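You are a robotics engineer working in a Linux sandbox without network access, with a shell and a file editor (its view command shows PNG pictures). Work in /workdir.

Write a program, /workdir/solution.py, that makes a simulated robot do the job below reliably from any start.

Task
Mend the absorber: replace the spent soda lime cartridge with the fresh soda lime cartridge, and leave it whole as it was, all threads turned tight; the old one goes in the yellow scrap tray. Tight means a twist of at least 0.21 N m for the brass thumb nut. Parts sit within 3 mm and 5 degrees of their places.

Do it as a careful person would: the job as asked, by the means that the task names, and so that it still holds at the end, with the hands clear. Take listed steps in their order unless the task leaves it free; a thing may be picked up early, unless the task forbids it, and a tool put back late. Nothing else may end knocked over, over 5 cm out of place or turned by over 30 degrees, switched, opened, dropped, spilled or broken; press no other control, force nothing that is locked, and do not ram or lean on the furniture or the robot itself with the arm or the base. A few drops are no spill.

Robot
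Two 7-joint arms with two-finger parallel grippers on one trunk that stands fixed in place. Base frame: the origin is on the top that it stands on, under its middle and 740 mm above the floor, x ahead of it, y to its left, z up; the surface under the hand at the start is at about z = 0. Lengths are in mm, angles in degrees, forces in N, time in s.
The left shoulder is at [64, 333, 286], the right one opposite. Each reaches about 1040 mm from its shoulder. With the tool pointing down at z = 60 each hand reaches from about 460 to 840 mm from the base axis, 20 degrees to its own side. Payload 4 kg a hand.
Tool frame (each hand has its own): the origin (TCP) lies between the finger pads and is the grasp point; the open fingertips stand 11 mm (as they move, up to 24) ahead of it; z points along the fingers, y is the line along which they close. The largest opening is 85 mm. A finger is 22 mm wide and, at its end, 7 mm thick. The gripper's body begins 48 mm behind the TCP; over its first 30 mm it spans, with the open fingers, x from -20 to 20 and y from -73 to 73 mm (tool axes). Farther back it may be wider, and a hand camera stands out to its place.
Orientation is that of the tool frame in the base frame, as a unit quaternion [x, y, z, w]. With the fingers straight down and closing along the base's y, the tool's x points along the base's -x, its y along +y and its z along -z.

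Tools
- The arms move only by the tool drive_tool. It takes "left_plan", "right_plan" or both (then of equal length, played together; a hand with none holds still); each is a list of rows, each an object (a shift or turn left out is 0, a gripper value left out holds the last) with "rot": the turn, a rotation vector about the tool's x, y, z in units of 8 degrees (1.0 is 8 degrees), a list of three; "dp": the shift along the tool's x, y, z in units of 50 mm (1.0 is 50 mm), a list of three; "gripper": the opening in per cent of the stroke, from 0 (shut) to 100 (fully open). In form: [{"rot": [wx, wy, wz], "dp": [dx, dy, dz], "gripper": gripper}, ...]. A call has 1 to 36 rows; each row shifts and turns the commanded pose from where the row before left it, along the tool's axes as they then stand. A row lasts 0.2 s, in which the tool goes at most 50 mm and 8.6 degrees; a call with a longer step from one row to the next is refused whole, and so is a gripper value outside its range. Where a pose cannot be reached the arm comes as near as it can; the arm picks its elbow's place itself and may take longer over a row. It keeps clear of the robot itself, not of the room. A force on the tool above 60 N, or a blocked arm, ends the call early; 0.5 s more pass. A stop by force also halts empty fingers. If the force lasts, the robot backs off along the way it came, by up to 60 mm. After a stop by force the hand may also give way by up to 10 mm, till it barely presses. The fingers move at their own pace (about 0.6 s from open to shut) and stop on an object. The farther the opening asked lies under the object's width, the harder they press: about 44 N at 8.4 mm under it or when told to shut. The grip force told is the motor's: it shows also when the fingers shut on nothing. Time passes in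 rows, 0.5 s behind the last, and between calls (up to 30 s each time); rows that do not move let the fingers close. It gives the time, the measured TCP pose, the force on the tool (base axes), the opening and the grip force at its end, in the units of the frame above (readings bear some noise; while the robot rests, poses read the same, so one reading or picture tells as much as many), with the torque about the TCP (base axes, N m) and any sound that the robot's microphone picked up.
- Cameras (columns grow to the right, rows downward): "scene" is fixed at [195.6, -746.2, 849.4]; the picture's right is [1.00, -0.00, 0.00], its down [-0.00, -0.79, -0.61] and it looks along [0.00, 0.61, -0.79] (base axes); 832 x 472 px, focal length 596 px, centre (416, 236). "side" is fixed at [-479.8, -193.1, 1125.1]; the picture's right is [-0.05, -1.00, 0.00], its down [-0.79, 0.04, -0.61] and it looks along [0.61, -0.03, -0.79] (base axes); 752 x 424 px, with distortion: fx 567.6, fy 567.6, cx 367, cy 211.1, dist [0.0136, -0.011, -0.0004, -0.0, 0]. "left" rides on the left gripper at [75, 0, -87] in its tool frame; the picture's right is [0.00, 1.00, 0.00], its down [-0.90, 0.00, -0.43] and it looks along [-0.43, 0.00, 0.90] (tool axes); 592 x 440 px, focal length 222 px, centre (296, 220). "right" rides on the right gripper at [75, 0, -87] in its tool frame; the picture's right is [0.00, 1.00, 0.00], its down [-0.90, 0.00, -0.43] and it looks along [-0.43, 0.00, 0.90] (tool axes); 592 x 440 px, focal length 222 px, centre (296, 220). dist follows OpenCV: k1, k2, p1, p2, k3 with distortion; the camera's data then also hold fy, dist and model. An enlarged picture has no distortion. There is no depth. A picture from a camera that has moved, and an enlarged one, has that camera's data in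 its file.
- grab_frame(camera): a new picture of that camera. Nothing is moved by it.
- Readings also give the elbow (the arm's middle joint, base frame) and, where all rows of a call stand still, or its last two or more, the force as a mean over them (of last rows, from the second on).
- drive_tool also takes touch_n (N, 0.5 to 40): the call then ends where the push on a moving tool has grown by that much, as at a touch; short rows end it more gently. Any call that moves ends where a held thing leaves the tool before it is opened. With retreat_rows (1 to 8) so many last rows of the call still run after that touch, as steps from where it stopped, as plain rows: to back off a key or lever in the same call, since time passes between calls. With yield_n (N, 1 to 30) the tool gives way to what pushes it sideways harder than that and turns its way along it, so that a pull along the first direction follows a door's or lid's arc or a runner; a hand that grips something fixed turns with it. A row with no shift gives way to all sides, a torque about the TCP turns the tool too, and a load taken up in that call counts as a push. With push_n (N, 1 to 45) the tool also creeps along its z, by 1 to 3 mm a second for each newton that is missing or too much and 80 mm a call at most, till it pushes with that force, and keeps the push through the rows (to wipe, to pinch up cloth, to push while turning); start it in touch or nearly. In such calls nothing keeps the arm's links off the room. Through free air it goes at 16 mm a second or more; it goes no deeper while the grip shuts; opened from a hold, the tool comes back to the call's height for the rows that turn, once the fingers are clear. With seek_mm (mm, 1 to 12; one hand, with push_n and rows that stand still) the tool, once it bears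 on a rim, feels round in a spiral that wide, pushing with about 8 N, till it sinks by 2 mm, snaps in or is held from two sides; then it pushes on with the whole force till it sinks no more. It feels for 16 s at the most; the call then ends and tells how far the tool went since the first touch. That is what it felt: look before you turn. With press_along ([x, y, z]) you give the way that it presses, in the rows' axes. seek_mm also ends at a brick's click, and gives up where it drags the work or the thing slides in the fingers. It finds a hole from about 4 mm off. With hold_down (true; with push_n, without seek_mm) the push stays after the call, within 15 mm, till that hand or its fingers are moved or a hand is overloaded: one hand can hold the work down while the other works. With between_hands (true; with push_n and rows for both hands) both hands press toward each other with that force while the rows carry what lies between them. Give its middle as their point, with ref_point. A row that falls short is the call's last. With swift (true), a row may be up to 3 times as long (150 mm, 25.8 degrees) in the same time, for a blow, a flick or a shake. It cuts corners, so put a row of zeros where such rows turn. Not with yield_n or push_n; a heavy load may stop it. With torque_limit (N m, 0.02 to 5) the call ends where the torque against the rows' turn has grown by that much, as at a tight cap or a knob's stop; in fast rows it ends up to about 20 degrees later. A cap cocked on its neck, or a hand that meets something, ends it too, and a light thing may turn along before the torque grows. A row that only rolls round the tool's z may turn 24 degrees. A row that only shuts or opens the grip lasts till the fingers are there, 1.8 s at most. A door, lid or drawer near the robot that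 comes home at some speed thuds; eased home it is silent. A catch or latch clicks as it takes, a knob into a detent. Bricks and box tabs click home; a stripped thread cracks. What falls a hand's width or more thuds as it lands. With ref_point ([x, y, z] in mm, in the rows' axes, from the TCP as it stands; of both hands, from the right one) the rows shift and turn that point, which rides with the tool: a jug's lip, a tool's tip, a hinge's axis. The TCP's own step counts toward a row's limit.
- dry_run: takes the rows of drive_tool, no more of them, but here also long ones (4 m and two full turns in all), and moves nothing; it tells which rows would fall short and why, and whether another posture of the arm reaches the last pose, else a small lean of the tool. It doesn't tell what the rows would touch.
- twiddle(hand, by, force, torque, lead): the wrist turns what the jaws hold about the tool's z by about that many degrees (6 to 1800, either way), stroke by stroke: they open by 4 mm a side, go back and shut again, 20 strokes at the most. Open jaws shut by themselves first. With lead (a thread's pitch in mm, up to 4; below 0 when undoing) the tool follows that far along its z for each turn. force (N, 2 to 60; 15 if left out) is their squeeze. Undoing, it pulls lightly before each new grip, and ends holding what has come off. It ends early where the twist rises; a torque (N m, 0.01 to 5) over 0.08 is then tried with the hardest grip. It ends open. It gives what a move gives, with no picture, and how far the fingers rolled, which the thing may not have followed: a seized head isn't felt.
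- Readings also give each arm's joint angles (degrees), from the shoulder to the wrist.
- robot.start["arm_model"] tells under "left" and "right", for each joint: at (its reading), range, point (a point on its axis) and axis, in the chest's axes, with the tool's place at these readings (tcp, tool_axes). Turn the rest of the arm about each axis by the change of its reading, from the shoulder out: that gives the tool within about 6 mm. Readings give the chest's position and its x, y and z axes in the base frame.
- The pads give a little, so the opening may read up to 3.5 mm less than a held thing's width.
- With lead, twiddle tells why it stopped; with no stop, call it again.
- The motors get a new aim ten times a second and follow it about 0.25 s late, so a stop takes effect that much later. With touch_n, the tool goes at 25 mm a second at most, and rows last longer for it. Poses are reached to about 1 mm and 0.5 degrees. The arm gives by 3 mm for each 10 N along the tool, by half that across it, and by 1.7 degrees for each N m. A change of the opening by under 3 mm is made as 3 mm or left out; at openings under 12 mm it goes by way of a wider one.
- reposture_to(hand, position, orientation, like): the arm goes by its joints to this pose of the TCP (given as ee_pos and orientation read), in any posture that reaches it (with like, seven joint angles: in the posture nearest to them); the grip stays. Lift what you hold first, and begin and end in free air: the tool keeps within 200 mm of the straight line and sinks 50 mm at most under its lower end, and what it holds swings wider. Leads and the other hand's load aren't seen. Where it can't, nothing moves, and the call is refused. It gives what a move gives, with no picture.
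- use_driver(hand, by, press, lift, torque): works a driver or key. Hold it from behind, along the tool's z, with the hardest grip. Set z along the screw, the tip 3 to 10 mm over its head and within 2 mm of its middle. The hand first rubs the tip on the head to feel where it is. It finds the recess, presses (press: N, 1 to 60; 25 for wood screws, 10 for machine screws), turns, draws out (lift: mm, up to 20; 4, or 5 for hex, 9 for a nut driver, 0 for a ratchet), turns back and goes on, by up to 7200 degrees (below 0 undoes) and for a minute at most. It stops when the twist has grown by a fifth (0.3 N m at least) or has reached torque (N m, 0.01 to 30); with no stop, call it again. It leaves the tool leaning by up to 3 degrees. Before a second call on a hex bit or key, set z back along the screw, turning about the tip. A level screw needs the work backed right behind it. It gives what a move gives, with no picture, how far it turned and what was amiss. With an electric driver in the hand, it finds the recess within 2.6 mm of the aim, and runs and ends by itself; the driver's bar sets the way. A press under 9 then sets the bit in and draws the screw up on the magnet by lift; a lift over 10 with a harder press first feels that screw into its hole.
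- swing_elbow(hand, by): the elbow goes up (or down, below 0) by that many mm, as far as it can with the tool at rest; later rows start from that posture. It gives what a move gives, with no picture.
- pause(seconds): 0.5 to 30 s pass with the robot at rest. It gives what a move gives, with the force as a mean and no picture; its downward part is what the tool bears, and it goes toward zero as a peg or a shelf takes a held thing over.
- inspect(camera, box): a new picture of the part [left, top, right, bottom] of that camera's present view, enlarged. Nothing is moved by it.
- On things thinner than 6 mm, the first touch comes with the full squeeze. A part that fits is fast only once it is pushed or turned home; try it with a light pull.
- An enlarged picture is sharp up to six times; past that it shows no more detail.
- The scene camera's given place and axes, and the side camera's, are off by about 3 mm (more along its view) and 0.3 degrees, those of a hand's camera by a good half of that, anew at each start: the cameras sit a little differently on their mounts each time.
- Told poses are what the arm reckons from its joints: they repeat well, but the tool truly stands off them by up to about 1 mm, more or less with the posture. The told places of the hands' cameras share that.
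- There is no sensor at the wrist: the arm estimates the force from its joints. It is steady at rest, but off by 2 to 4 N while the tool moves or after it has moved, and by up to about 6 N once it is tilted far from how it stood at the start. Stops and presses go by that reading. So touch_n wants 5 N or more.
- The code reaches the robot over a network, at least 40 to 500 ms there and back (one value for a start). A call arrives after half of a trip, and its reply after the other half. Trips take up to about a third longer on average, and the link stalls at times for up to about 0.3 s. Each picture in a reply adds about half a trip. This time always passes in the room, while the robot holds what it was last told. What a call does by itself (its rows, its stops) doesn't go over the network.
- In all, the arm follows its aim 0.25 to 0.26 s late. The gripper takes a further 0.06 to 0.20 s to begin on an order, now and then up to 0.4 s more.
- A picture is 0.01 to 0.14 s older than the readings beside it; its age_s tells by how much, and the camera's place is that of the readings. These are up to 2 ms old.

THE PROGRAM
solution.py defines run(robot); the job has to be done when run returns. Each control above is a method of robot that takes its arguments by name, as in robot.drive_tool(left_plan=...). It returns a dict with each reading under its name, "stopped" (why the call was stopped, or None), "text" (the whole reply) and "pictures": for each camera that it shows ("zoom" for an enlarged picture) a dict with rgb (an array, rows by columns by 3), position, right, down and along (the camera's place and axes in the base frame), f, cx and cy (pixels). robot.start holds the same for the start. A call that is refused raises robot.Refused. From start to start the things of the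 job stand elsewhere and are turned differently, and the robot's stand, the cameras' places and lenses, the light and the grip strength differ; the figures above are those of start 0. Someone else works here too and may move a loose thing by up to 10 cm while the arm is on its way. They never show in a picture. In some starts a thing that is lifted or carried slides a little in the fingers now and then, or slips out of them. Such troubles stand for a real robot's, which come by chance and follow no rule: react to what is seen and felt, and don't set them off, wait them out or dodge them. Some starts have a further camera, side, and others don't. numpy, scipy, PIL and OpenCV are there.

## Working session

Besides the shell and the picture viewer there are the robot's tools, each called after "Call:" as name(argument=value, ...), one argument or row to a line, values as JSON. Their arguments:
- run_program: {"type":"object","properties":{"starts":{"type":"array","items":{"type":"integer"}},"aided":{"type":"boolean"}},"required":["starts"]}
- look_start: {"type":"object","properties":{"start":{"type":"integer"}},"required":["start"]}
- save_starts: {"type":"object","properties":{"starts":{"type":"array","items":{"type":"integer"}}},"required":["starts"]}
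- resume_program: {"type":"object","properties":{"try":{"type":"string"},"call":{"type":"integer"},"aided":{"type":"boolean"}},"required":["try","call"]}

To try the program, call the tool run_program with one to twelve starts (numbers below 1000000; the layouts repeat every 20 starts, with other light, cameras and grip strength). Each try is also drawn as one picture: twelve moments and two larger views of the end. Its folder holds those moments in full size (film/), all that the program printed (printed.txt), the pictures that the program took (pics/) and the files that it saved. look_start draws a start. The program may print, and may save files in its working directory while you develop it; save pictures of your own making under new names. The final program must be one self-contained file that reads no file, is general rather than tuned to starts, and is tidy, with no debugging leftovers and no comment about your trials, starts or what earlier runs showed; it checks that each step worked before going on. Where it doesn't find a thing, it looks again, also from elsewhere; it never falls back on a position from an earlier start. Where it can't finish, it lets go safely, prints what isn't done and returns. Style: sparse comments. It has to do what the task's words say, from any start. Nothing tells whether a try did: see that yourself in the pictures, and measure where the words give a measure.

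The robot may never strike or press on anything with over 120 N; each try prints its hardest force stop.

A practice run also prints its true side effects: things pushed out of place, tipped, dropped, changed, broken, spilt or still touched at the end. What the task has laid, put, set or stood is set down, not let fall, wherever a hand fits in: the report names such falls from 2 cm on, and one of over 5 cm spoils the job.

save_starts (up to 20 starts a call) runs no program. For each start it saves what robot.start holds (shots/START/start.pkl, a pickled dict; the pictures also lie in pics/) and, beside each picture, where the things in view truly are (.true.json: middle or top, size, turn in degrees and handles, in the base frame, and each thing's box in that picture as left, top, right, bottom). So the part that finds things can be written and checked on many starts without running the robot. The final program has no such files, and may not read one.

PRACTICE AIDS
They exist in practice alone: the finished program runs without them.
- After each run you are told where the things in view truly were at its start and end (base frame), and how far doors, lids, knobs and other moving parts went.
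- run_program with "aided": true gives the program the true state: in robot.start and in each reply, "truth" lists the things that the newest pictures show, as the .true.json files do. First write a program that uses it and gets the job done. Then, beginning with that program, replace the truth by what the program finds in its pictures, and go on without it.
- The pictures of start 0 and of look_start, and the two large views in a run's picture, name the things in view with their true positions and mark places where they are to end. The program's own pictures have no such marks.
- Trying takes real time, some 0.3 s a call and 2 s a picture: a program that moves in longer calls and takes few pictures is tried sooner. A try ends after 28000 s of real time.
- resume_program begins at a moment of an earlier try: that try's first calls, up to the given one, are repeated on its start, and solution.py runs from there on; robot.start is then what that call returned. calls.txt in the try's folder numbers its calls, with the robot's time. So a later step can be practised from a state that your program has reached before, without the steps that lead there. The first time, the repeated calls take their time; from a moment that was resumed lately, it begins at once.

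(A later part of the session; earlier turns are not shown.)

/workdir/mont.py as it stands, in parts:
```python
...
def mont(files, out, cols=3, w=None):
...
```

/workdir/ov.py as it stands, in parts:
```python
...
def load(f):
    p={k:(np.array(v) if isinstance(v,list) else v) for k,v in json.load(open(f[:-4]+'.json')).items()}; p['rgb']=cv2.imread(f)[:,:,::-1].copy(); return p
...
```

```bash
cd /workdir && ls && ls src runs && cat src/a_head.py && cat src/b_geom.py
```

```text
mont.py
ov.py
pics
runs
shots
solution.py
src
start0
t_ik.py
t_plan.py
tri.py
v
xbase.py
runs:
002_start9
003_start10
003_start18
004_start9
005_start9
006_start18
006_start38
006_start9
007_start1
007_start14
007_start16
007_start21
007_start34
007_start36

src:
a_head.py
b_geom.py
x_phys.py
"""Replace the absorber's soda lime cartridge. Lengths in mm, angles in degrees, base frame."""
import cv2
import numpy as np
from scipy import ndimage
from scipy.spatial.transform import Rotation

UP = np.array([0.0, 0.0, 1.0])

# Heights on the absorber and the distance of each stud from its middle.
DECK_Z, SHOULDER_Z, LID_Z, NUT_Z, THREAD_Z, STUD_Z = 30.0, 90.0, 102.0, 114.0, 120.0, 134.0
STUD_OFFSET = 54.0
PITCH = 1.0


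class Trouble(Exception):
    """A step that could not be done."""


def wrap(angle, period=360.0):
    return (angle + period / 2) % period - period / 2


def heading(v):
    v = np.asarray(v, float)
    return np.degrees(np.arctan2(v[..., 1], v[..., 0]))


def flat(angle):
    a = np.radians(angle)
    return np.stack([np.cos(a), np.sin(a), np.zeros_like(a)], -1)


def length(v):
    return np.linalg.norm(v, axis=-1)


def unit(v):
    return v / np.maximum(length(v), 1e-9)[..., None]


def turn(vector):
    return Rotation.from_rotvec(vector, degrees=True).as_matrix()


def at_height(point, z):
    return np.array([point[0], point[1], z], float)


# ---------------------------------------------------------------- shapes, as distance functions

def box(centre, axes, half):
    def distance(points):
        q = np.abs((points - centre) @ axes) - half
        return length(np.maximum(q, 0)) + np.minimum(q.max(-1), 0)
    return distance


def post(centre, radius, top):
    def distance(points):
        q = np.stack([length(points[..., :2] - centre[:2]) - radius, points[..., 2] - top], -1)
        return length(np.maximum(q, 0)) + np.minimum(q.max(-1), 0)
    return distance


def rod(a, b, radius):
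    a, b = np.asarray(a, float), np.asarray(b, float)

    def distance(points):
        t = np.clip((points - a) @ (b - a) / ((b - a) @ (b - a)), 0, 1)
        return length(points - a - t[..., None] * (b - a)) - radius
    return distance


TRUNK = [post(np.zeros(3), 52, 80), box(np.array([-20.0, 0, 92]), np.eye(3), (92, 32, 28)),
         rod((0, 0, 110), (-175, 0, 750), 26), rod((-160, -50, 900), (-160, 50, 900), 110)]


# ---------------------------------------------------------------- arms
# A pose is (x, y, z, yaw, tilt): yaw is the heading of the camera's side of the hand, and tilt
# swings the fingers toward that side about their closing line, which stays level.

UPPER_ARM, FOREARM, WRIST_TO_TCP = 421.0, 314.0, 310.0
ROLL_RANGE = 160.0
STROKE = 85.0


def tool_axes(poses):
    poses = np.asarray(poses, float)
    ahead, tilt = flat(poses[..., 3]), np.radians(poses[..., 4])[..., None]
    x = ahead * np.cos(tilt) + UP * np.sin(tilt)
    z = ahead * np.sin(tilt) - UP * np.cos(tilt)
    return np.stack([x, np.cross(z, x), z], -1)


def pose_of(point, yaw, tilt=0.0):
    return np.array([point[0], point[1], point[2], yaw, tilt], float)


def raised(pose, by):
    return pose + np.array([0, 0, by, 0, 0])


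def fingertip(opening):
    """How far the fingertips stand ahead of the TCP."""
    return np.sqrt(57.15 ** 2 - (opening / 2 - 5) ** 2) - 32.7


def hand_spheres(opening):
    """The hand as rows of (x, y, z, radius) in the tool frame."""
    tip, half = fingertip(opening), opening / 2
    spheres = [(0, 0, -100, 42), (-28, 0, -85, 22), (88, 0, -88, 22), (55, 0, -102, 12), (0, 0, -310, 62)]
    spheres += [(0, 0, z, 40) for z in range(-135, -280, -35)]
    spheres += [(62, y, -147, 25) for y in (-30, 0, 30)] + [(0, y, -70, 23) for y in (-40, -15, 15, 40)]
    for side in (-1, 1):
        spheres += [(x, side * (half + 4), tip - back, 5) for x in (-6, 6) for back in (5, 14, 23, 32)]
        for t in np.linspace(0, 1, 4):
            y, z = (half + 12) * (1 - t) + 60 * t, (tip - 42) * (1 - t) - 70 * t
            spheres += [(x, side * y, z, 12) for x in (-6, 6)]
    return np.array(spheres, float)


def line(a, b, step=30.0, spin=7.5):
    """Poses from a (left out) to b."""
    d = b - a
    n = int(np.ceil(max(length(d[:3]) / step, np.hypot(d[3], d[4]) / spin, 1e-6)))
    return a + d * np.arange(1, n + 1)[:, None] / n


class Arm:
    def __init__(self, link, side):
        self.link, self.side = link, side
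        model = link.reading['arm_model'][side]
        chest = np.array(link.reading['chest position'])
        self.shoulder = chest + at_height(model['point'][0], model['point'][1][2])
        self.roll_sign = np.sign(model['axis'][6][2])
        self.outward = 90.0 * np.sign(self.shoulder[1])
        self.anchor()

    def read(self, name):
        return np.asarray(self.link.reading[f'{self.side}_{name}'], float)

    @property
    def position(self):
        return self.read('ee_pos')

    @property
    def axes(self):
        return Rotation.from_quat(self.read('orientation')).as_matrix()

    @property
    def opening(self):
        return float(self.read('gripper_width'))

    @property
    def pose(self):
        """The measured pose, its yaw counted the way that the wrist is wound."""
        axes = self.axes
        yaw = heading(axes[:, 1]) + 90
        tilt = np.degrees(np.arctan2(axes[:, 2] @ flat(yaw), -axes[2, 2]))
        wound = self.bearing(self.position) + self.roll_sign * self.read('joint angles')[6]
        return pose_of(self.position, wound + wrap(yaw - wound), tilt)

    def anchor(self):
        self.aim, self.aim_axes = self.position, self.axes

    def bearing(self, points):
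        return heading(np.asarray(points)[..., :3] - self.shoulder)

    def unwound(self, pose):
        """The same pose with its yaw inside the wrist's range."""
        pose = np.array(pose, float)
        bearing = self.bearing(pose)
        pose[..., 3] = bearing + wrap(pose[..., 3] - bearing)
        return pose

    def shapes(self):
        elbow, wrist = self.read('elbow'), self.position - WRIST_TO_TCP * self.axes[:, 2]
        outer = flat(self.bearing(wrist) + self.outward) * 55
        return [post(self.shoulder, 48, self.shoulder[2] + 48), rod(self.shoulder, self.shoulder + outer, 50),
                rod(self.shoulder + outer, elbow, 55), rod(elbow, wrist, 58), rod(wrist, self.position, 75)]

    def posture(self, poses):
        """Elbow and wrist with the elbow up, and whether the joints allow it."""
        axes = tool_axes(poses)
        wrist = poses[:, :3] - WRIST_TO_TCP * axes[:, :, 2]
        span = length(wrist - self.shoulder)
        along = unit(wrist - self.shoulder)
        sideways = unit(np.cross(UP, along))
        near = (UPPER_ARM ** 2 - FOREARM ** 2 + span ** 2) / (2 * span)
        high = np.sqrt(np.maximum(UPPER_ARM ** 2 - near ** 2, 0))
        elbow = self.shoulder + along * near[:, None] + np.cross(along, sideways) * high[:, None]
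        forearm = unit(wrist - elbow)
        hinge = np.cross(forearm, axes[:, :, 2])
        bend = np.degrees(np.arctan2(length(hinge), (forearm * axes[:, :, 2]).sum(1)))
        roll = np.degrees(np.arctan2((hinge * axes[:, :, 0]).sum(1), -(hinge * axes[:, :, 1]).sum(1)))
        wound = poses[:, 3] - self.bearing(poses)
        roll = wound + wrap(roll - wound)
        fits = (span > 262) & (span < 712) & (bend > 18) & (bend < 110) & (np.abs(roll) <= ROLL_RANGE)
        return elbow, wrist, fits & ((hinge * sideways).sum(1) > 0.3 * length(hinge))

    def clearance(self, poses, spheres, shapes):
        """For each pose, the least gap between arm and shapes; far below zero if out of reach."""
        poses = np.atleast_2d(poses)
        elbow, wrist, fits = self.posture(poses)
        centres = poses[:, None, :3] + np.einsum('nij,mj->nmi', tool_axes(poses), spheres[:, :3])
        t = np.linspace(0.2, 1, 5)[None, :, None]
        links = [wrist[:, None] + t * (elbow - wrist)[:, None], self.shoulder + t * (elbow - self.shoulder)[:, None]]
        centres = np.concatenate([centres] + links, 1)
        radii = np.concatenate([spheres[:, 3], np.full(10, 58.0)])
        column = post(self.shoulder, 50, self.shoulder[2] + 50)
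        gap = (column(centres[:, :len(spheres)]) - spheres[:, 3]).min(1)
        for shape in shapes:
            gap = np.minimum(gap, (shape(centres) - radii).min(1))
        return np.where(fits, gap, -1000.0)

    def arc(self, a, b, step):
        """Poses from a (left out) to b, round the arm's own foot."""
        count = len(line(a, b, step * 0.7, 6.0))
        t = np.arange(1, count + 1) / count
        poses = a + (b - a) * t[:, None]
        radii = length(np.array([a[:2], b[:2]]) - self.shoulder[:2])
        bearings = self.bearing(a) * (1 - t) + self.bearing(b) * t
        poses[:, :2] = (self.shoulder + flat(bearings) * (radii[0] * (1 - t) + radii[1] * t)[:, None])[:, :2]
        return poses

    def route(self, goal, spheres, shapes, floor=0.0, step=35.0, start=None):
        """The lowest clear way to the goal: up, across and down. None if there is none."""
        start = self.pose if start is None else start
        ends = self.clearance(np.array([start, goal]), spheres, shapes)
        needed = min(12.0, ends[1] - 1, ends[0] - 1 if ends[0] > -100 else 12.0)
        low = max(min(start[2], goal[2]), floor)
        for height in np.r_[max(start[2], goal[2], floor), low + np.arange(15, 400, 15)]:
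            a, b = raised(start, max(height - start[2], 0)), raised(goal, max(height - goal[2], 0))
            for across in (line(a, b, step), self.arc(a, b, step)):
                fine = np.vstack([line(p, q, 10.0, 4.0) for p, q in zip(np.vstack([a, across]), across)])
                upright = np.vstack([line(start, a, 10.0), line(goal, b, 10.0)])
                if (self.clearance(fine, spheres, shapes).min() >= max(needed, 2.0)
                        and self.clearance(upright, spheres, shapes).min() >= needed):
                    rise = [line(start, a, step), [a]] if a[2] > start[2] + 1 else []
                    sink = [[b], line(b, goal, step)] if b[2] > goal[2] + 1 else []
                    return np.vstack(rise + [across] + sink)
        return None

    def drive(self, rows, **guards):
        reply = self.link.call('drive_tool', **{f'{self.side}_plan': rows}, **guards)
        return reply['stopped']

    def rows_through(self, poses):
        rows = []
        for point, axes in zip(poses[:, :3], tool_axes(poses)):
            shift = self.aim_axes.T @ (point - self.aim)
            spin = Rotation.from_matrix(self.aim_axes.T @ axes).as_rotvec(degrees=True)
            parts = int(np.ceil(max(length(shift) / 49, length(spin) / 8.5, 1e-6)))
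            for part in range(parts):
                step = turn(spin * part / parts).T @ shift
                rows.append({'dp': (step / parts / 50).tolist(), 'rot': (spin / parts / 8).tolist()})
            self.aim, self.aim_axes = point.copy(), axes
        return rows

    def play(self, rows, **guards):
        """Runs the rows and returns why they were stopped, or None."""
        for first in range(0, len(rows), 36):
            stopped = self.drive(rows[first:first + 36], **guards)
            if stopped:
                self.anchor()
                return stopped
        miss = self.position - self.aim
        if length(miss) > 4 or guards.get('push_n'):
            self.anchor()
        else:
            twist = Rotation.from_matrix(self.aim_axes.T @ self.axes).as_rotvec(degrees=True)
            self.aim, self.aim_axes = self.aim + 0.25 * miss, self.aim_axes @ turn(0.25 * twist)
        return None

    def follow(self, poses, opening=None, **guards):
        rows = self.rows_through(np.atleast_2d(poses))
        if opening is not None:
            rows[0]['gripper'] = 100 * opening / STROKE
        return self.play(rows, **guards)

    def slide(self, goal, step=15.0, **options):
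        return self.follow(line(self.pose, goal, step), **options)

    def settle(self, goal, within=0.5, tries=4):
        """Nudges the tool until it stands over the goal."""
        for _ in range(tries):
            miss = self.pose - goal
            if length(miss[:2]) <= within and abs(miss[2]) <= 1.2 and np.abs(miss[3:]).max() < 0.5:
                return
            self.aim = self.aim + 0.5 * (self.position - self.aim)
            self.follow(goal)

    def grip_row(self, opening):
        return {'gripper': float(np.clip(100 * opening / STROKE, 0, 100))}

    def grip(self, opening):
        self.drive([self.grip_row(opening)])

    def roll_rows(self, by, rise=0.0):
        """Rows that add to the yaw of the upright tool, no faster than its last joint can alone."""
        count = int(np.ceil(abs(by) / 13.5))
        self.aim, self.aim_axes = self.aim - rise * self.aim_axes[:, 2], self.aim_axes @ turn((0, 0, -by))
        return [{'rot': [0, 0, float(-by / count / 8)], 'dp': [0, 0, float(-rise / count / 50)]}] * count


class Link:
    """The robot and its newest readings."""

    def __init__(self, robot):
        self.robot, self.reading = robot, dict(robot.start)

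    def call(self, name, **arguments):
        reply = getattr(self.robot, name)(**arguments)
        self.reading.update(reply)
        return reply
```

```bash
cd /workdir && cat src/x_phys.py && cat t_ik.py && cat t_plan.py && cat mont.py ov.py tri.py
```

```text
np.set_printoptions(suppress=True, precision=1, linewidth=200)
import json
def show(a, tag):
    r = a.link.reading
    extra = [l for l in r['text'].split('\n') if not l.startswith(('left_', 'right_', 'chest', 't:', 'truth', 'left joints', 'right joints'))]
    print(f"{tag} t={r['t']} pose={a.pose} w={a.opening} gf={a.read('grip_force')} F={a.read('wrist_force')} Mz={a.read('moment')[2]} q3={a.read('joint angles')[2]}", ' | '.join(extra)[:300])
def tr(link, name):
    return [t for t in link.reading['truth'] if t['name'] == name]
N = [0]
def zoom(a, X, k, tag, name=None):
    d = a.axes.T @ (np.array(X) - a.position) - [75, 0, -87]
    z = d @ [-0.43, 0, 0.903]; u = 296 + 221.8 * d[1] / z; v = 220 + 221.8 * (d @ [-0.903, 0, -0.43]) / z
    w, h = 296 / k, 220 / k
    u = np.clip(u, w, 592 - w); v = np.clip(v, h, 440 - h)
    if k == 1: r = a.link.call('grab_frame', camera=a.side); p = r['pictures'][a.side]
    else: r = a.link.call('inspect', camera=a.side, box=[float(u - w), float(v - h), float(u + w), float(v + h)]); p = r['pictures']['zoom']
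    import pickle
    pickle.dump(dict(pic=p, truth=r['truth'], pos=a.position, axes=a.axes, opening=a.opening, tag=tag), open(f'x{N[0]:03d}_{tag}.pkl', 'wb')); N[0] += 1
    if name: print('    ', tag, [(t['centre'], t['yaw'], t['tilt']) for t in tr(a.link, name)])
NUT, LID, RING, OLD, NEW = 'brass thumb nut', 'clamp lid', 'seal ring', 'spent soda lime cartridge', 'fresh soda lime cartridge'
def goto(a, goal, z, opening=None):
    s = a.pose; p1 = raised(s, max(z - s[2], 0)); p2 = raised(goal, max(z - goal[2], 0))
    st = a.follow(np.vstack([line(s, p1), [p1], line(p1, p2), [p2], line(p2, goal)]), opening=opening)
    if st: print('STOP', st)
def touch(a, goal, over=3, under=4, n=6):
    a.slide(raised(goal, over), 10)
    st = a.slide(raised(goal, -under), 1.0, touch_n=n); show(a, '  touch %s' % st)
    return st
def run(robot):
    L = Link(robot); T = {t['name']: t for t in robot.start['truth']}
    C = at_height(T[LID]['centre'], 0); yaw = T[LID]['yaw']; u, v = flat(yaw), flat(yaw + 90)
    nuts = [np.array(t['centre']) for t in tr(L, NUT)]
    if len(nuts) == 2: C = (C + at_height(nuts[0] + nuts[1], 0)) / 3
    arms = sorted([Arm(L, s) for s in ('left', 'right')], key=lambda a: -length(a.shoulder[:2] - C[:2]))
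    a, b = arms
    park = pose_of(at_height(b.shoulder + 340 * flat(b.outward), 400), 0); park[3] = b.outward + b.pose[3] - b.bearing(b.pose)
    b.follow(b.route(park, hand_spheres(85), TRUNK + a.shapes(), floor=400)); show(b, 'parked')
    ahead = a.bearing(C)
    goto(a, pose_of(at_height(C, 380), ahead), 400); show(a, 'over'); zoom(a, C, 1, 'wide'); zoom(a, C + 100 * UP, 3, 'over')
    for rho in (-120, 120, 0):
        goto(a, pose_of(at_height(C, 230), ahead + rho), 230); show(a, 'cal'); zoom(a, C + 115 * UP, 2.2, 'cal')
    # fingertips
    spots = {'n0': C - 105 * v - 50 * u, 'n1': C - 105 * v - 100 * u, 'lid': C - 150 * u + 0 * v, 'ring': C + 145 * u + 90 * v}
    for w in (24, 56):
        goto(a, a.unwound(pose_of(at_height(spots['n0'], 35), ahead + 120)), 190 if w == 24 else 35, opening=w)
        touch(a, a.unwound(pose_of(at_height(spots['n0'], fingertip(w)), ahead + 120)), under=6); print('tip', w, fingertip(w))
    rest = {}
    for i, s in enumerate((C - 54 * u, C + 54 * u)):
        ah = a.bearing(s); lo, hi = ah - 150, ah + 150
        z = 141.0
        goto(a, pose_of(at_height(s, 175), lo), 190, opening=38); a.settle(pose_of(at_height(s, 175), lo)); zoom(a, s + 129 * UP, 6, 'nut_on')
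        a.slide(pose_of(at_height(s, z), lo), 10); a.settle(pose_of(at_height(s, z), lo)); show(a, 'at nut')
        for k in range(8):
            a.play([a.grip_row(21)] + a.roll_rows(300, 300 / 360)); show(a, 'turn'); z += 300 / 360
            if k >= 5:
                zoom(a, s + 135 * UP, 6, 'nut_turned', NUT)
                st = a.slide(raised(a.pose, 7), 1.5, touch_n=10); show(a, 'pull %s' % st)
                if not st: break
                a.slide(pose_of(at_height(s, z), hi))
            a.play([a.grip_row(37)] + a.roll_rows(-300) + a.rows_through(pose_of(at_height(s, z), lo)[None]))
        a.slide(pose_of(at_height(s, 180), hi), 5); show(a, 'lifted'); zoom(a, s + 168 * UP, 6, 'nut_held', NUT)
        g = pose_of(at_height(spots['n%d' % i], 27), ah + 120)
        goto(a, raised(g, 20), 185); touch(a, g); a.grip(40); rest['n%d' % i] = g
        a.slide(raised(g, 45)); zoom(a, spots['n%d' % i] + 15 * UP, 5, 'nut_table', NUT); a.slide(raised(g, 90)); zoom(a, spots['n%d' % i] + 15 * UP, 2, 'nut_table_far', NUT)
    # lid
    g0 = a.unwound(pose_of(at_height(C, 102 + 38.5), yaw))
    goto(a, raised(g0, 45), 190, opening=40); zoom(a, C + 114 * UP, 1.8, 'lid_on', LID)
    a.slide(g0, 10); a.settle(g0); a.grip(15); show(a, 'lid gripped'); zoom(a, C + 114 * UP, 1.6, 'lid_held0', LID)
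    st = a.slide(raised(g0, 45), 4, touch_n=20); show(a, 'lid lifted %s' % st); zoom(a, C + 159 * UP, 1.6, 'lid_held', LID)
    gl = a.unwound(pose_of(at_height(spots['lid'], 38.5), yaw + 90))
    goto(a, raised(gl, 20), 195); touch(a, gl); a.grip(40); a.slide(raised(gl, 45)); zoom(a, spots['lid'] + 12 * UP, 1.8, 'lid_table', LID); a.slide(raised(gl, 100)); zoom(a, spots['lid'] + 12 * UP, 1.8, 'lid_table_far', LID)
    # ring
    r0 = a.unwound(pose_of(at_height(C, 90 + 22.3), yaw))
    goto(a, raised(r0, 55), 190, opening=72); zoom(a, C + 102 * UP, 2, 'ring_on', RING)
    a.slide(r0, 10); a.settle(r0); a.grip(53); show(a, 'ring gripped'); zoom(a, C + 102 * UP, 3, 'ring_held0', RING)
    st = a.slide(raised(r0, 20), 3, touch_n=20); show(a, 'ring lifted %s' % st); a.slide(raised(r0, 60)); zoom(a, C + 162 * UP, 3, 'ring_held', RING)
    gr = a.unwound(pose_of(at_height(spots['ring'], 22.3), yaw))
    goto(a, raised(gr, 20), 175); touch(a, gr); a.grip(70); a.slide(raised(gr, 45)); zoom(a, spots['ring'] + 12 * UP, 3, 'ring_table', RING)
    # spent
    c0 = a.unwound(pose_of(at_height(C, 30 + 52), yaw))
    goto(a, raised(c0, 85), 180, opening=72); zoom(a, C + 90 * UP, 2.5, 'old_on', OLD)
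    a.slide(c0, 10); a.settle(c0); a.grip(50); show(a, 'old gripped'); zoom(a, C + 80 * UP, 2.2, 'old_held0', OLD)
    st = a.slide(raised(c0, 20), 3, touch_n=30); show(a, 'old lifted %s' % st); a.slide(raised(c0, 120)); zoom(a, C + 200 * UP, 2.2, 'old_held', OLD)
    Y = np.array(T['yellow scrap tray']['top']); gt = a.unwound(pose_of(Y + 52 * UP, yaw))
    goto(a, raised(gt, 70), 205); zoom(a, Y, 1, 'tray'); touch(a, gt); a.grip(72); a.slide(raised(gt, 100)); zoom(a, Y, 1.5, 'old_tray', OLD)
    goto(a, raised(c0, 100), 200); zoom(a, C + 50 * UP, 2.2, 'seat')
    # fresh
    F = at_height(T[NEW]['centre'], 0); gf = a.unwound(pose_of(F + 52 * UP, yaw - 90))
    goto(a, raised(gf, 110), 200); zoom(a, F, 1, 'new_far', NEW); F = at_height(tr(L, NEW)[0]['centre'], 0); gf[:2] = F[:2]
    a.slide(raised(gf, 50), opening=80); zoom(a, F + 50 * UP, 2.5, 'new_table', NEW)
    a.slide(gf, 10); a.settle(gf); a.grip(50); show(a, 'new gripped'); a.slide(raised(gf, 40)); zoom(a, F + 90 * UP, 2.2, 'new_held', NEW)
    goto(a, raised(c0, 25), 205); a.settle(raised(c0, 25)); zoom(a, C + 60 * UP, 2.2, 'new_over', NEW)
    touch(a, c0, over=12); a.grip(72); a.slide(raised(c0, 85)); zoom(a, C + 90 * UP, 2.5, 'new_on', NEW)
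    # ring back
    goto(a, raised(gr, 45), 180, opening=72); zoom(a, spots['ring'] + 12 * UP, 3, 'ring_table', RING)
    a.slide(gr, 10); a.settle(gr); a.grip(53); show(a, 'ring gripped')
    goto(a, raised(r0, 16), 175); a.settle(raised(r0, 16)); zoom(a, C + 118 * UP, 3, 'ring_over', RING)
    touch(a, r0, over=11); a.grip(70); a.slide(raised(r0, 55)); zoom(a, C + 102 * UP, 2, 'ring_on', RING)
    # lid back
    goto(a, raised(gl, 45), 190, opening=40); zoom(a, spots['lid'] + 12 * UP, 1.8, 'lid_table', LID)
    a.slide(gl, 10); a.settle(gl); a.grip(15); show(a, 'lid gripped')
    goto(a, raised(g0, 38), 195); a.settle(raised(g0, 38)); zoom(a, C + 152 * UP, 1.6, 'lid_over', LID); zoom(a, C + 152 * UP + 54 * u, 6, 'lid_hole', LID); zoom(a, C + 152 * UP - 54 * u, 6, 'lid_hole2', LID)
    touch(a, g0, over=35, n=8); a.grip(40); a.slide(raised(g0, 45)); zoom(a, C + 114 * UP, 1.8, 'lid_on', LID)
    for i, s in enumerate((C - 54 * u, C + 54 * u)):
        g = rest['n%d' % i]; ah = a.bearing(s); lo, hi = ah - 150, ah + 150
        goto(a, raised(g, 45), 190, opening=40); zoom(a, spots['n%d' % i] + 15 * UP, 5, 'nut_table', NUT)
        a.slide(g, 10); a.settle(g); a.grip(21); show(a, 'nut gripped')
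        top = pose_of(at_height(s, 134 + 27 + 4), hi)
        goto(a, raised(top, 20), 190); zoom(a, s + 155 * UP, 4, 'nut_over', NUT); a.slide(top); a.settle(top); show(a, 'over stud'); zoom(a, s + 150 * UP, 6, 'nut_over', NUT)
        touch(a, pose_of(at_height(s, 147), hi), over=17); zoom(a, s + 135 * UP, 6, 'nut_start', NUT)
        z = 147.0
        for k in range(6):
            st = a.play([a.grip_row(22)] + a.roll_rows(-300, -300 / 360), torque_limit=0.4); show(a, 'turn %s' % st); z -= 300 / 360
            if k in (0, 5): zoom(a, s + 135 * UP, 6, 'nut_turned', NUT)
            if st: break
            back = 300 if k < 5 else 150
            a.play([a.grip_row(37)] + a.roll_rows(back) + a.rows_through(pose_of(at_height(s, z), lo + back)[None]))
        for tq in ((0.3, 0.4, 0.5, 0.7, 1.0) if i else (0.35,)):
            L.call('twiddle', hand=a.side, by=720, lead=1.0, force=20, torque=tq); a.anchor(); show(a, 'twiddle %g' % tq)
            zoom(a, s + 129 * UP, 6, 'nut_tight', NUT)
        a.slide(raised(a.pose, 45))
from t_plan import *
rb=Rb(); rb.start=pickle.load(open('shots/18/start.pkl','rb')); M=rb.start['arm_model']['left']
P=np.array(M['point'])+rb.start['chest position']; AX=np.array(M['axis']); Q0=np.array(M['at']); TCP=np.array(M['tcp'])+rb.start['chest position']; R0=np.array(M['tool_axes']).T
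def fk(q):
    R=np.eye(3); t=np.zeros(3); ps=[];ax=[]
    for p,a,d in zip(P,AX,q-Q0):
        ps.append(R@p+t); ax.append(R@a); S=turn(a*d); t=t+R@(p-S@p); R=R@S
    return np.array(ps),np.array(ax),R@TCP+t,R@R0
def track(q,poses,W=np.ones(7),k=0):
    for ps in poses:
        Rg=tool_axes(ps)
        for it in range(3):
            p,a,x,R=fk(q); J=np.vstack([np.cross(a,x-p).T/1000,a.T])
            e=np.r_[(ps[:3]-x)/1000,Rotation.from_matrix(Rg@R.T).as_rotvec()]
            q=q+np.degrees(W*(J.T@np.linalg.solve(J*W@J.T+1e-6*np.eye(6),e)))
    return q
q=np.array([65.8,29.3,-7.,54.3,3.6,96.6,18.5]); print(fk(q)[2], fk(q)[0][3])
a=np.array([242.1,-153.1,380,-90,0]); b=np.array([302.4,-154.1,199.5,0,0]); c=np.array([302.4,-154.1,199.5,-90,0])
for W in (np.ones(7),np.array([1,1,1,1,2,2,2.]),np.array([.5,1,1,1,1,1,1])):
    q1=track(q,line(a,b,10,3),W); q2=track(q1,line(b,c,10,3),W); print(q1,q2)
print('want [70.6 36.5 13.3 75.6 -8.8 69.1 -56.7] [57.7 36.6 -9.8 75.4 6.3 68.3 22.3]')
q=track(q,line(a,np.array([133.4,-44.7,141,-229,0]),10,3)); print(q)
for y in (-150,-79,0,71): print(y, track(q,line(np.array([133.4,-44.7,141,-229,0]),np.array([133.4,-44.7,141,y,0]),10,3)))
import pickle, json, glob, numpy as np
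exec(open('src/a_head.py').read()+open('src/b_geom.py').read())
np.set_printoptions(suppress=True, precision=1, linewidth=200)
class Rb: pass
def truth(i):
    T={}
    for f in glob.glob(f'shots/{i}/pics/*.true.json'):
        for t in json.load(open(f))['things']:
            if t['name']=='leaflet' and t['yaw']>0: continue
            T[t['name']]=t
    return T
if __name__=='__main__':
  for i in range(20):
    rb=Rb(); rb.start=pickle.load(open(f'shots/{i}/start.pkl','rb')); L=Link(rb); T=truth(i)
    C=np.array(T['clamp lid']['centre']); yaw=T['clamp lid']['yaw']; A=turn((0,0,yaw))
    loc=lambda p:((np.array(p)-C)@A)[:2]
    out=[]
    for s in ('left','right'):
        a=Arm(L,s); e,w,f=a.posture(a.pose[None]); out.append((a.pose[3:], a.roll_sign, a.read('joint angles')[6], f))
    print(i,'fresh',loc(T['fresh soda lime cartridge']['centre']),'tray',loc(T['yellow scrap tray']['top']),'leaf',loc(T['leaflet']['centre']),T['leaflet']['yaw']-yaw, out if i in (0,11) else '')
  a=Arm(L,'left')
  for rho in (-150,-60,0,60,150):
    for tilt in (-20,0,30):
        p=pose_of((200,-150,100),a.bearing((200,-150,0))+rho,tilt); print(rho,tilt,a.posture(p[None]))
import sys, cv2, numpy as np
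def mont(files, out, cols=3, w=None):
    ims=[cv2.imread(f) if isinstance(f,str) else f for f in files]
    if w: ims=[cv2.resize(i,(w,int(i.shape[0]*w/i.shape[1])),interpolation=cv2.INTER_AREA if w<i.shape[1] else cv2.INTER_CUBIC) for i in ims]
    H=max(i.shape[0] for i in ims); W=max(i.shape[1] for i in ims)
    rows=(len(ims)+cols-1)//cols
    M=np.zeros((rows*H,cols*W,3),np.uint8)
    for k,i in enumerate(ims):
        r,c=divmod(k,cols); M[r*H:r*H+i.shape[0],c*W:c*W+i.shape[1]]=i
    cv2.imwrite(out,M)
if __name__=='__main__':
    mont(sys.argv[4:], sys.argv[1], int(sys.argv[2]), int(sys.argv[3]) or None)
import json, cv2, numpy as np, sys
from xbase import down
from tri import proj
from mont import mont
def load(f):
    p={k:(np.array(v) if isinstance(v,list) else v) for k,v in json.load(open(f[:-4]+'.json')).items()}; p['rgb']=cv2.imread(f)[:,:,::-1].copy(); return p
if __name__=='__main__':
    import glob
    fs=sorted(glob.glob('runs/006_start18/pics/*zoom.png'))[:5]
    poses=[([302.4,-154.1,199.5],0)]*2+[([302.5,-153.1,199.7],-90.3)]*2+[([302.5,-154.3,199.9],-89.6)]
    ims=[]
    for k,(f,(P,yaw)) in enumerate(zip(fs,poses)):
        p=load(f); im=cv2.convertScaleAbs(p['rgb'][:,:,::-1],alpha=1.8); R=down(yaw)
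        ax=0 if k in(0,1) else 1
        if k in (1,): ax=0
        if k in (3,4,2): ax=0 if k==3 else 1
        for a in range(-100,121,20):
            L=np.zeros((2,3));L[:,ax]=a;L[:,2]=[20,-200]; cv2.polylines(im,[proj(p,P+L@R.T).astype(np.int32)],False,(0,255,0) if a else (0,0,255))
        for z in range(-200,21,20):
            L=np.zeros((2,3));L[:,ax]=[-100,120];L[:,2]=z; cv2.polylines(im,[proj(p,P+L@R.T).astype(np.int32)],False,(0,255,0) if z else (0,0,255))
        ims.append(im)
    mont(ims,'v/a.png',2)
import pickle, numpy as np, cv2
np.set_printoptions(suppress=True, precision=1, linewidth=200)
def cam(i,c): return pickle.load(open(f'shots/{i}/start.pkl','rb'))['pictures'][c]
def ray(p,u,v):
    d=p['along']+p['right']*(u-p['cx'])/p['f']+p['down']*(v-p['cy'])/p['f']; return d/np.linalg.norm(d)
def proj(p,X):
    d=np.asarray(X,float)-p['position']; z=d@p['along']
    return np.stack([p['cx']+p['f']*(d@p['right'])/z, p['cy']+p['f']*(d@p['down'])/z],-1)
def tri(obs):
    A=np.zeros((3,3));b=np.zeros(3)
    for p,u,v in obs:
        d=ray(p,u,v);M=np.eye(3)-np.outer(d,d);A+=M;b+=M@p['position']
    return np.linalg.solve(A,b)
if __name__=='__main__':
    from mont import mont
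    ims=[]
    for i,c in ((8,'side'),(15,'scene'),(12,'scene'),(9,'scene'),(13,'scene'),(7,'scene')):
        p=cam(i,c); im=p['rgb'][:,:,::-1].copy()
        for z in range(0,1001,100):
            a=np.linspace(0,6.3,30); P=np.c_[30*np.cos(a),30*np.sin(a),a*0+z]
            cv2.polylines(im,[proj(p,P).astype(np.int32)],True,(0,255,0))
        P=np.array([[-70,-30,120],[65,-30,120],[65,30,120],[-70,30,120]]); cv2.polylines(im,[proj(p,P).astype(np.int32)],True,(0,0,255))
        ims.append(im)
    mont(ims,'v/a.png',2)
```

View /workdir/start0/pics/000_scene.png

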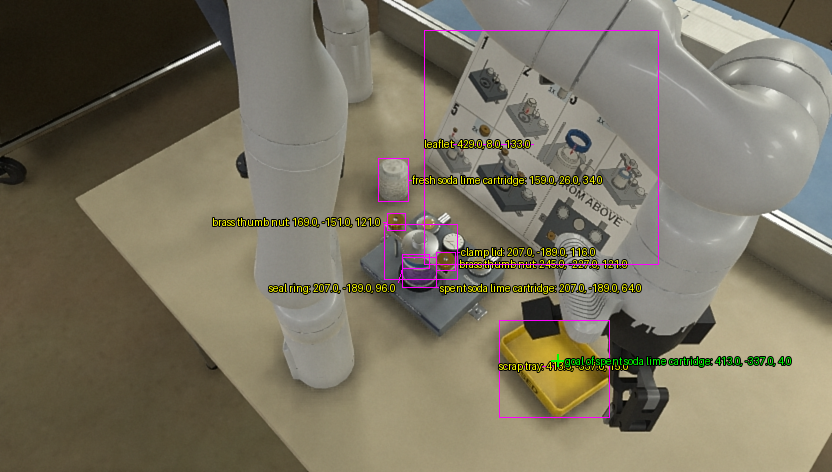

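```bash
cd /workdir && ls runs/007_start14 | tr '\n' ' ' && cat > pk.py <<'E'
import pickle, glob, sys, cv2, numpy as np
from mont import mont
def loadx(run, n):
    return pickle.load(open(glob.glob(f'runs/{run}/x{n:03d}_*.pkl')[0],'rb'))
if __name__=='__main__':
    ims=[]
    for n in sys.argv[3:]:
        d=loadx(sys.argv[1],int(n)); im=d['pic']['rgb'][:,:,::-1].copy(); cv2.putText(im,n+d['tag'],(5,20),0,0.7,(0,0,255),2); ims.append(im)
    mont(ims,'v/a.png',int(sys.argv[2]))
E
python3 pk.py 007_start14 3 0 1 2 3 4 5 9 10 11
```

```text
calls.txt film film.png pics printed.txt solution.py x000_wide.pkl x001_over.pkl x002_cal.pkl x003_cal.pkl x004_cal.pkl x005_nut_on.pkl x006_nut_turned.pkl x007_nut_turned.pkl x008_nut_turned.pkl x009_nut_held.pkl x010_nut_table.pkl x011_nut_table_far.pkl x012_nut_on.pkl x013_nut_turned.pkl x014_nut_turned.pkl x015_nut_turned.pkl x016_nut_held.pkl x017_nut_table.pkl x018_nut_table_far.pkl x019_lid_on.pkl x020_lid_held0.pkl x021_lid_held.pkl x022_lid_table.pkl x023_lid_table_far.pkl x024_ring_on.pkl x025_ring_held0.pkl x026_ring_held.pkl x027_ring_table.pkl x028_old_on.pkl x029_old_held0.pkl x030_old_held.pkl x031_tray.pkl x032_old_tray.pkl x033_seat.pkl x034_new_far.pkl x035_new_table.pkl x036_new_held.pkl x037_new_over.pkl x038_new_on.pkl x039_ring_table.pkl x040_ring_over.pkl x041_ring_on.pkl x042_lid_table.pkl x043_lid_over.pkl x044_lid_hole.pkl x045_lid_hole2.pkl x046_lid_on.pkl x047_nut_table.pkl x048_nut_over.pkl x049_nut_over.pkl x050_nut_start.pkl x051_nut_turned.pkl x052_nut_turned.pkl x053_nut_tight.pkl x054_nut_table.pkl x055_nut_over.pkl x056_nut_over.pkl x057_nut_start.pkl x058_nut_turned.pkl x059_nut_turned.pkl x060_nut_tight.pkl x061_nut_tight.pkl x062_nut_tight.pkl x063_nut_tight.pkl x064_nut_tight.pkl 
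```

View /workdir/v/a.png

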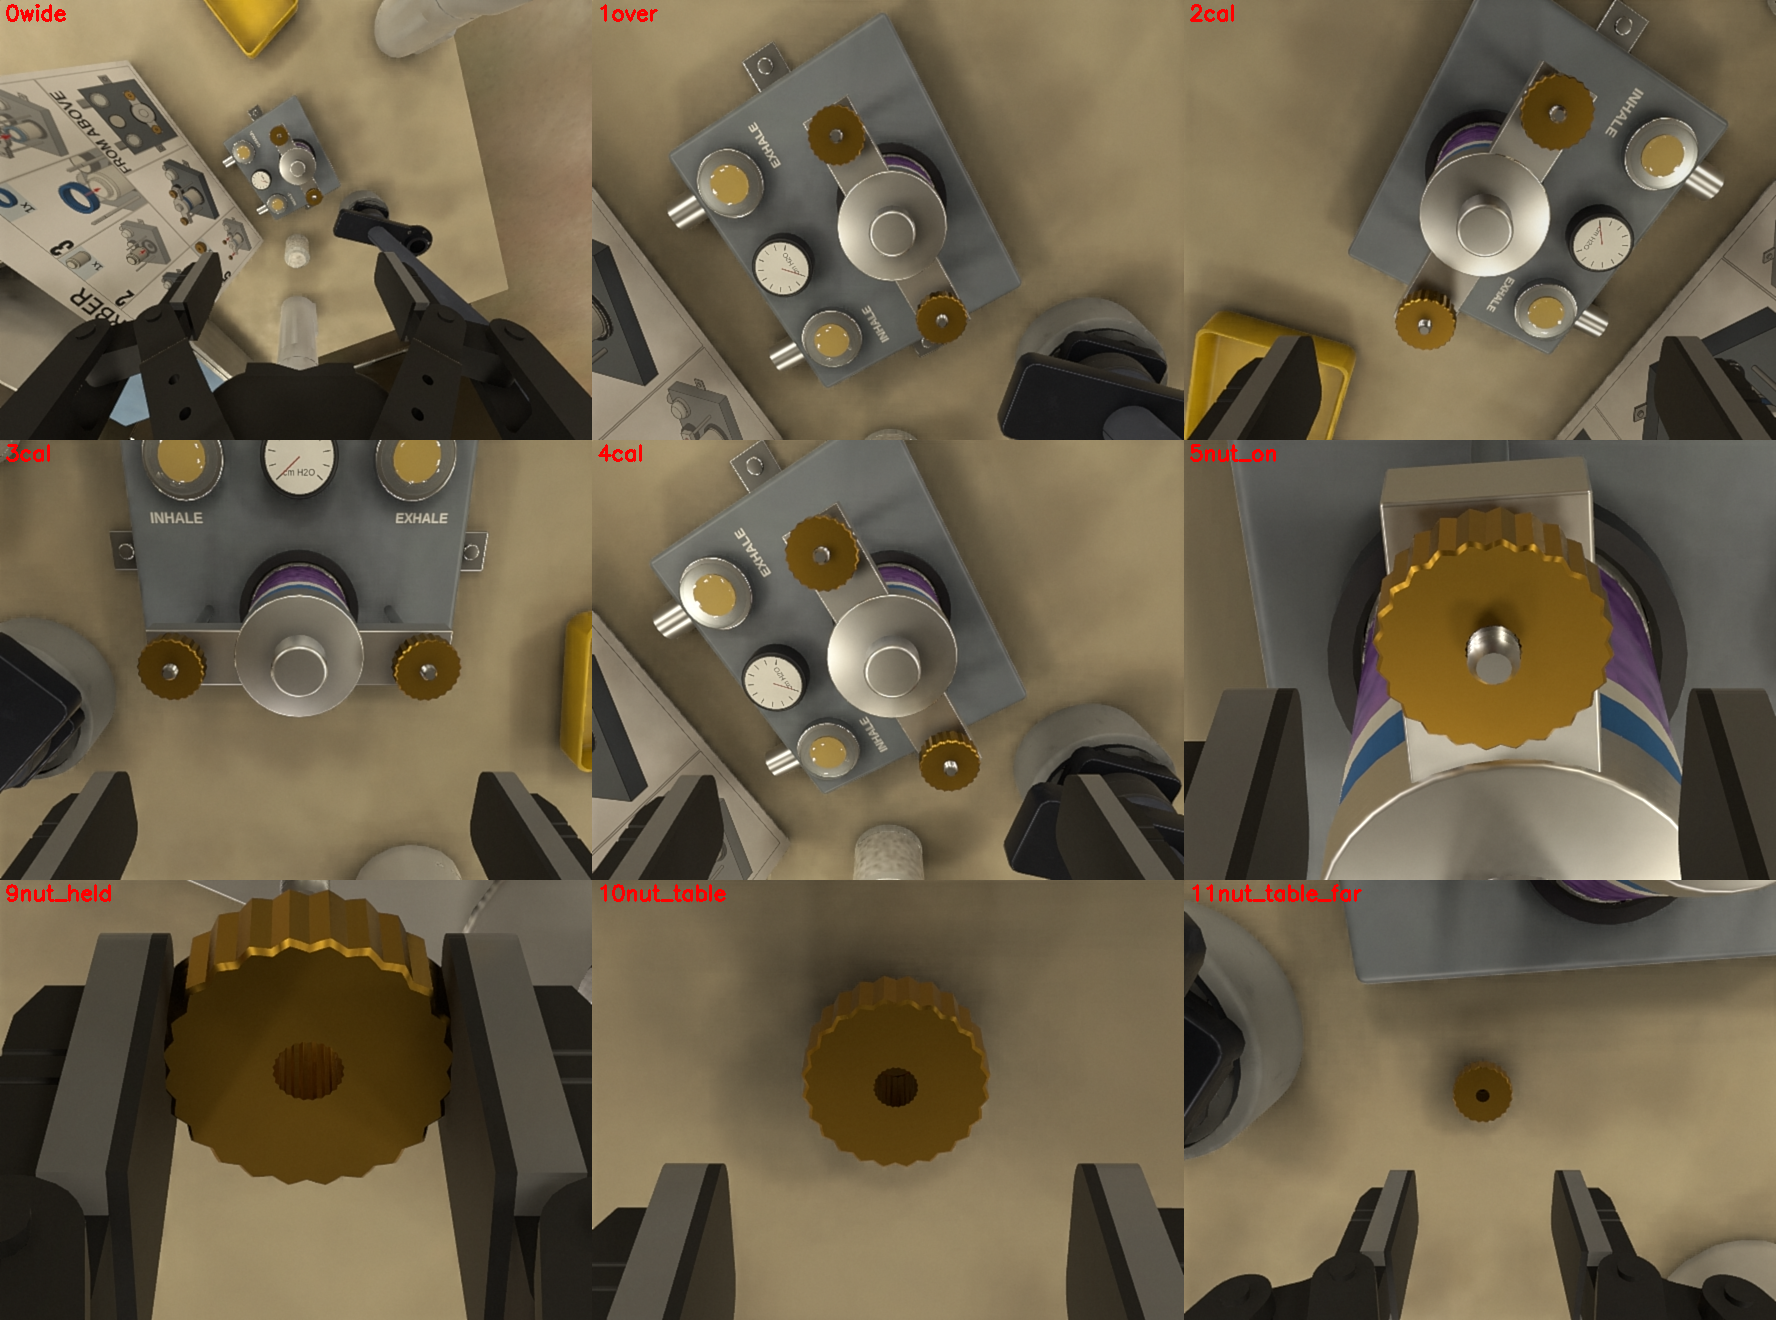

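```bash
cd /workdir && python3 pk.py 007_start14 3 19 20 21 24 26 27 28 30 31 && cp v/a.png v/b.png && python3 pk.py 007_start14 3 32 33 34 35 36 37 38 40 41
```

```text
(no output)
```

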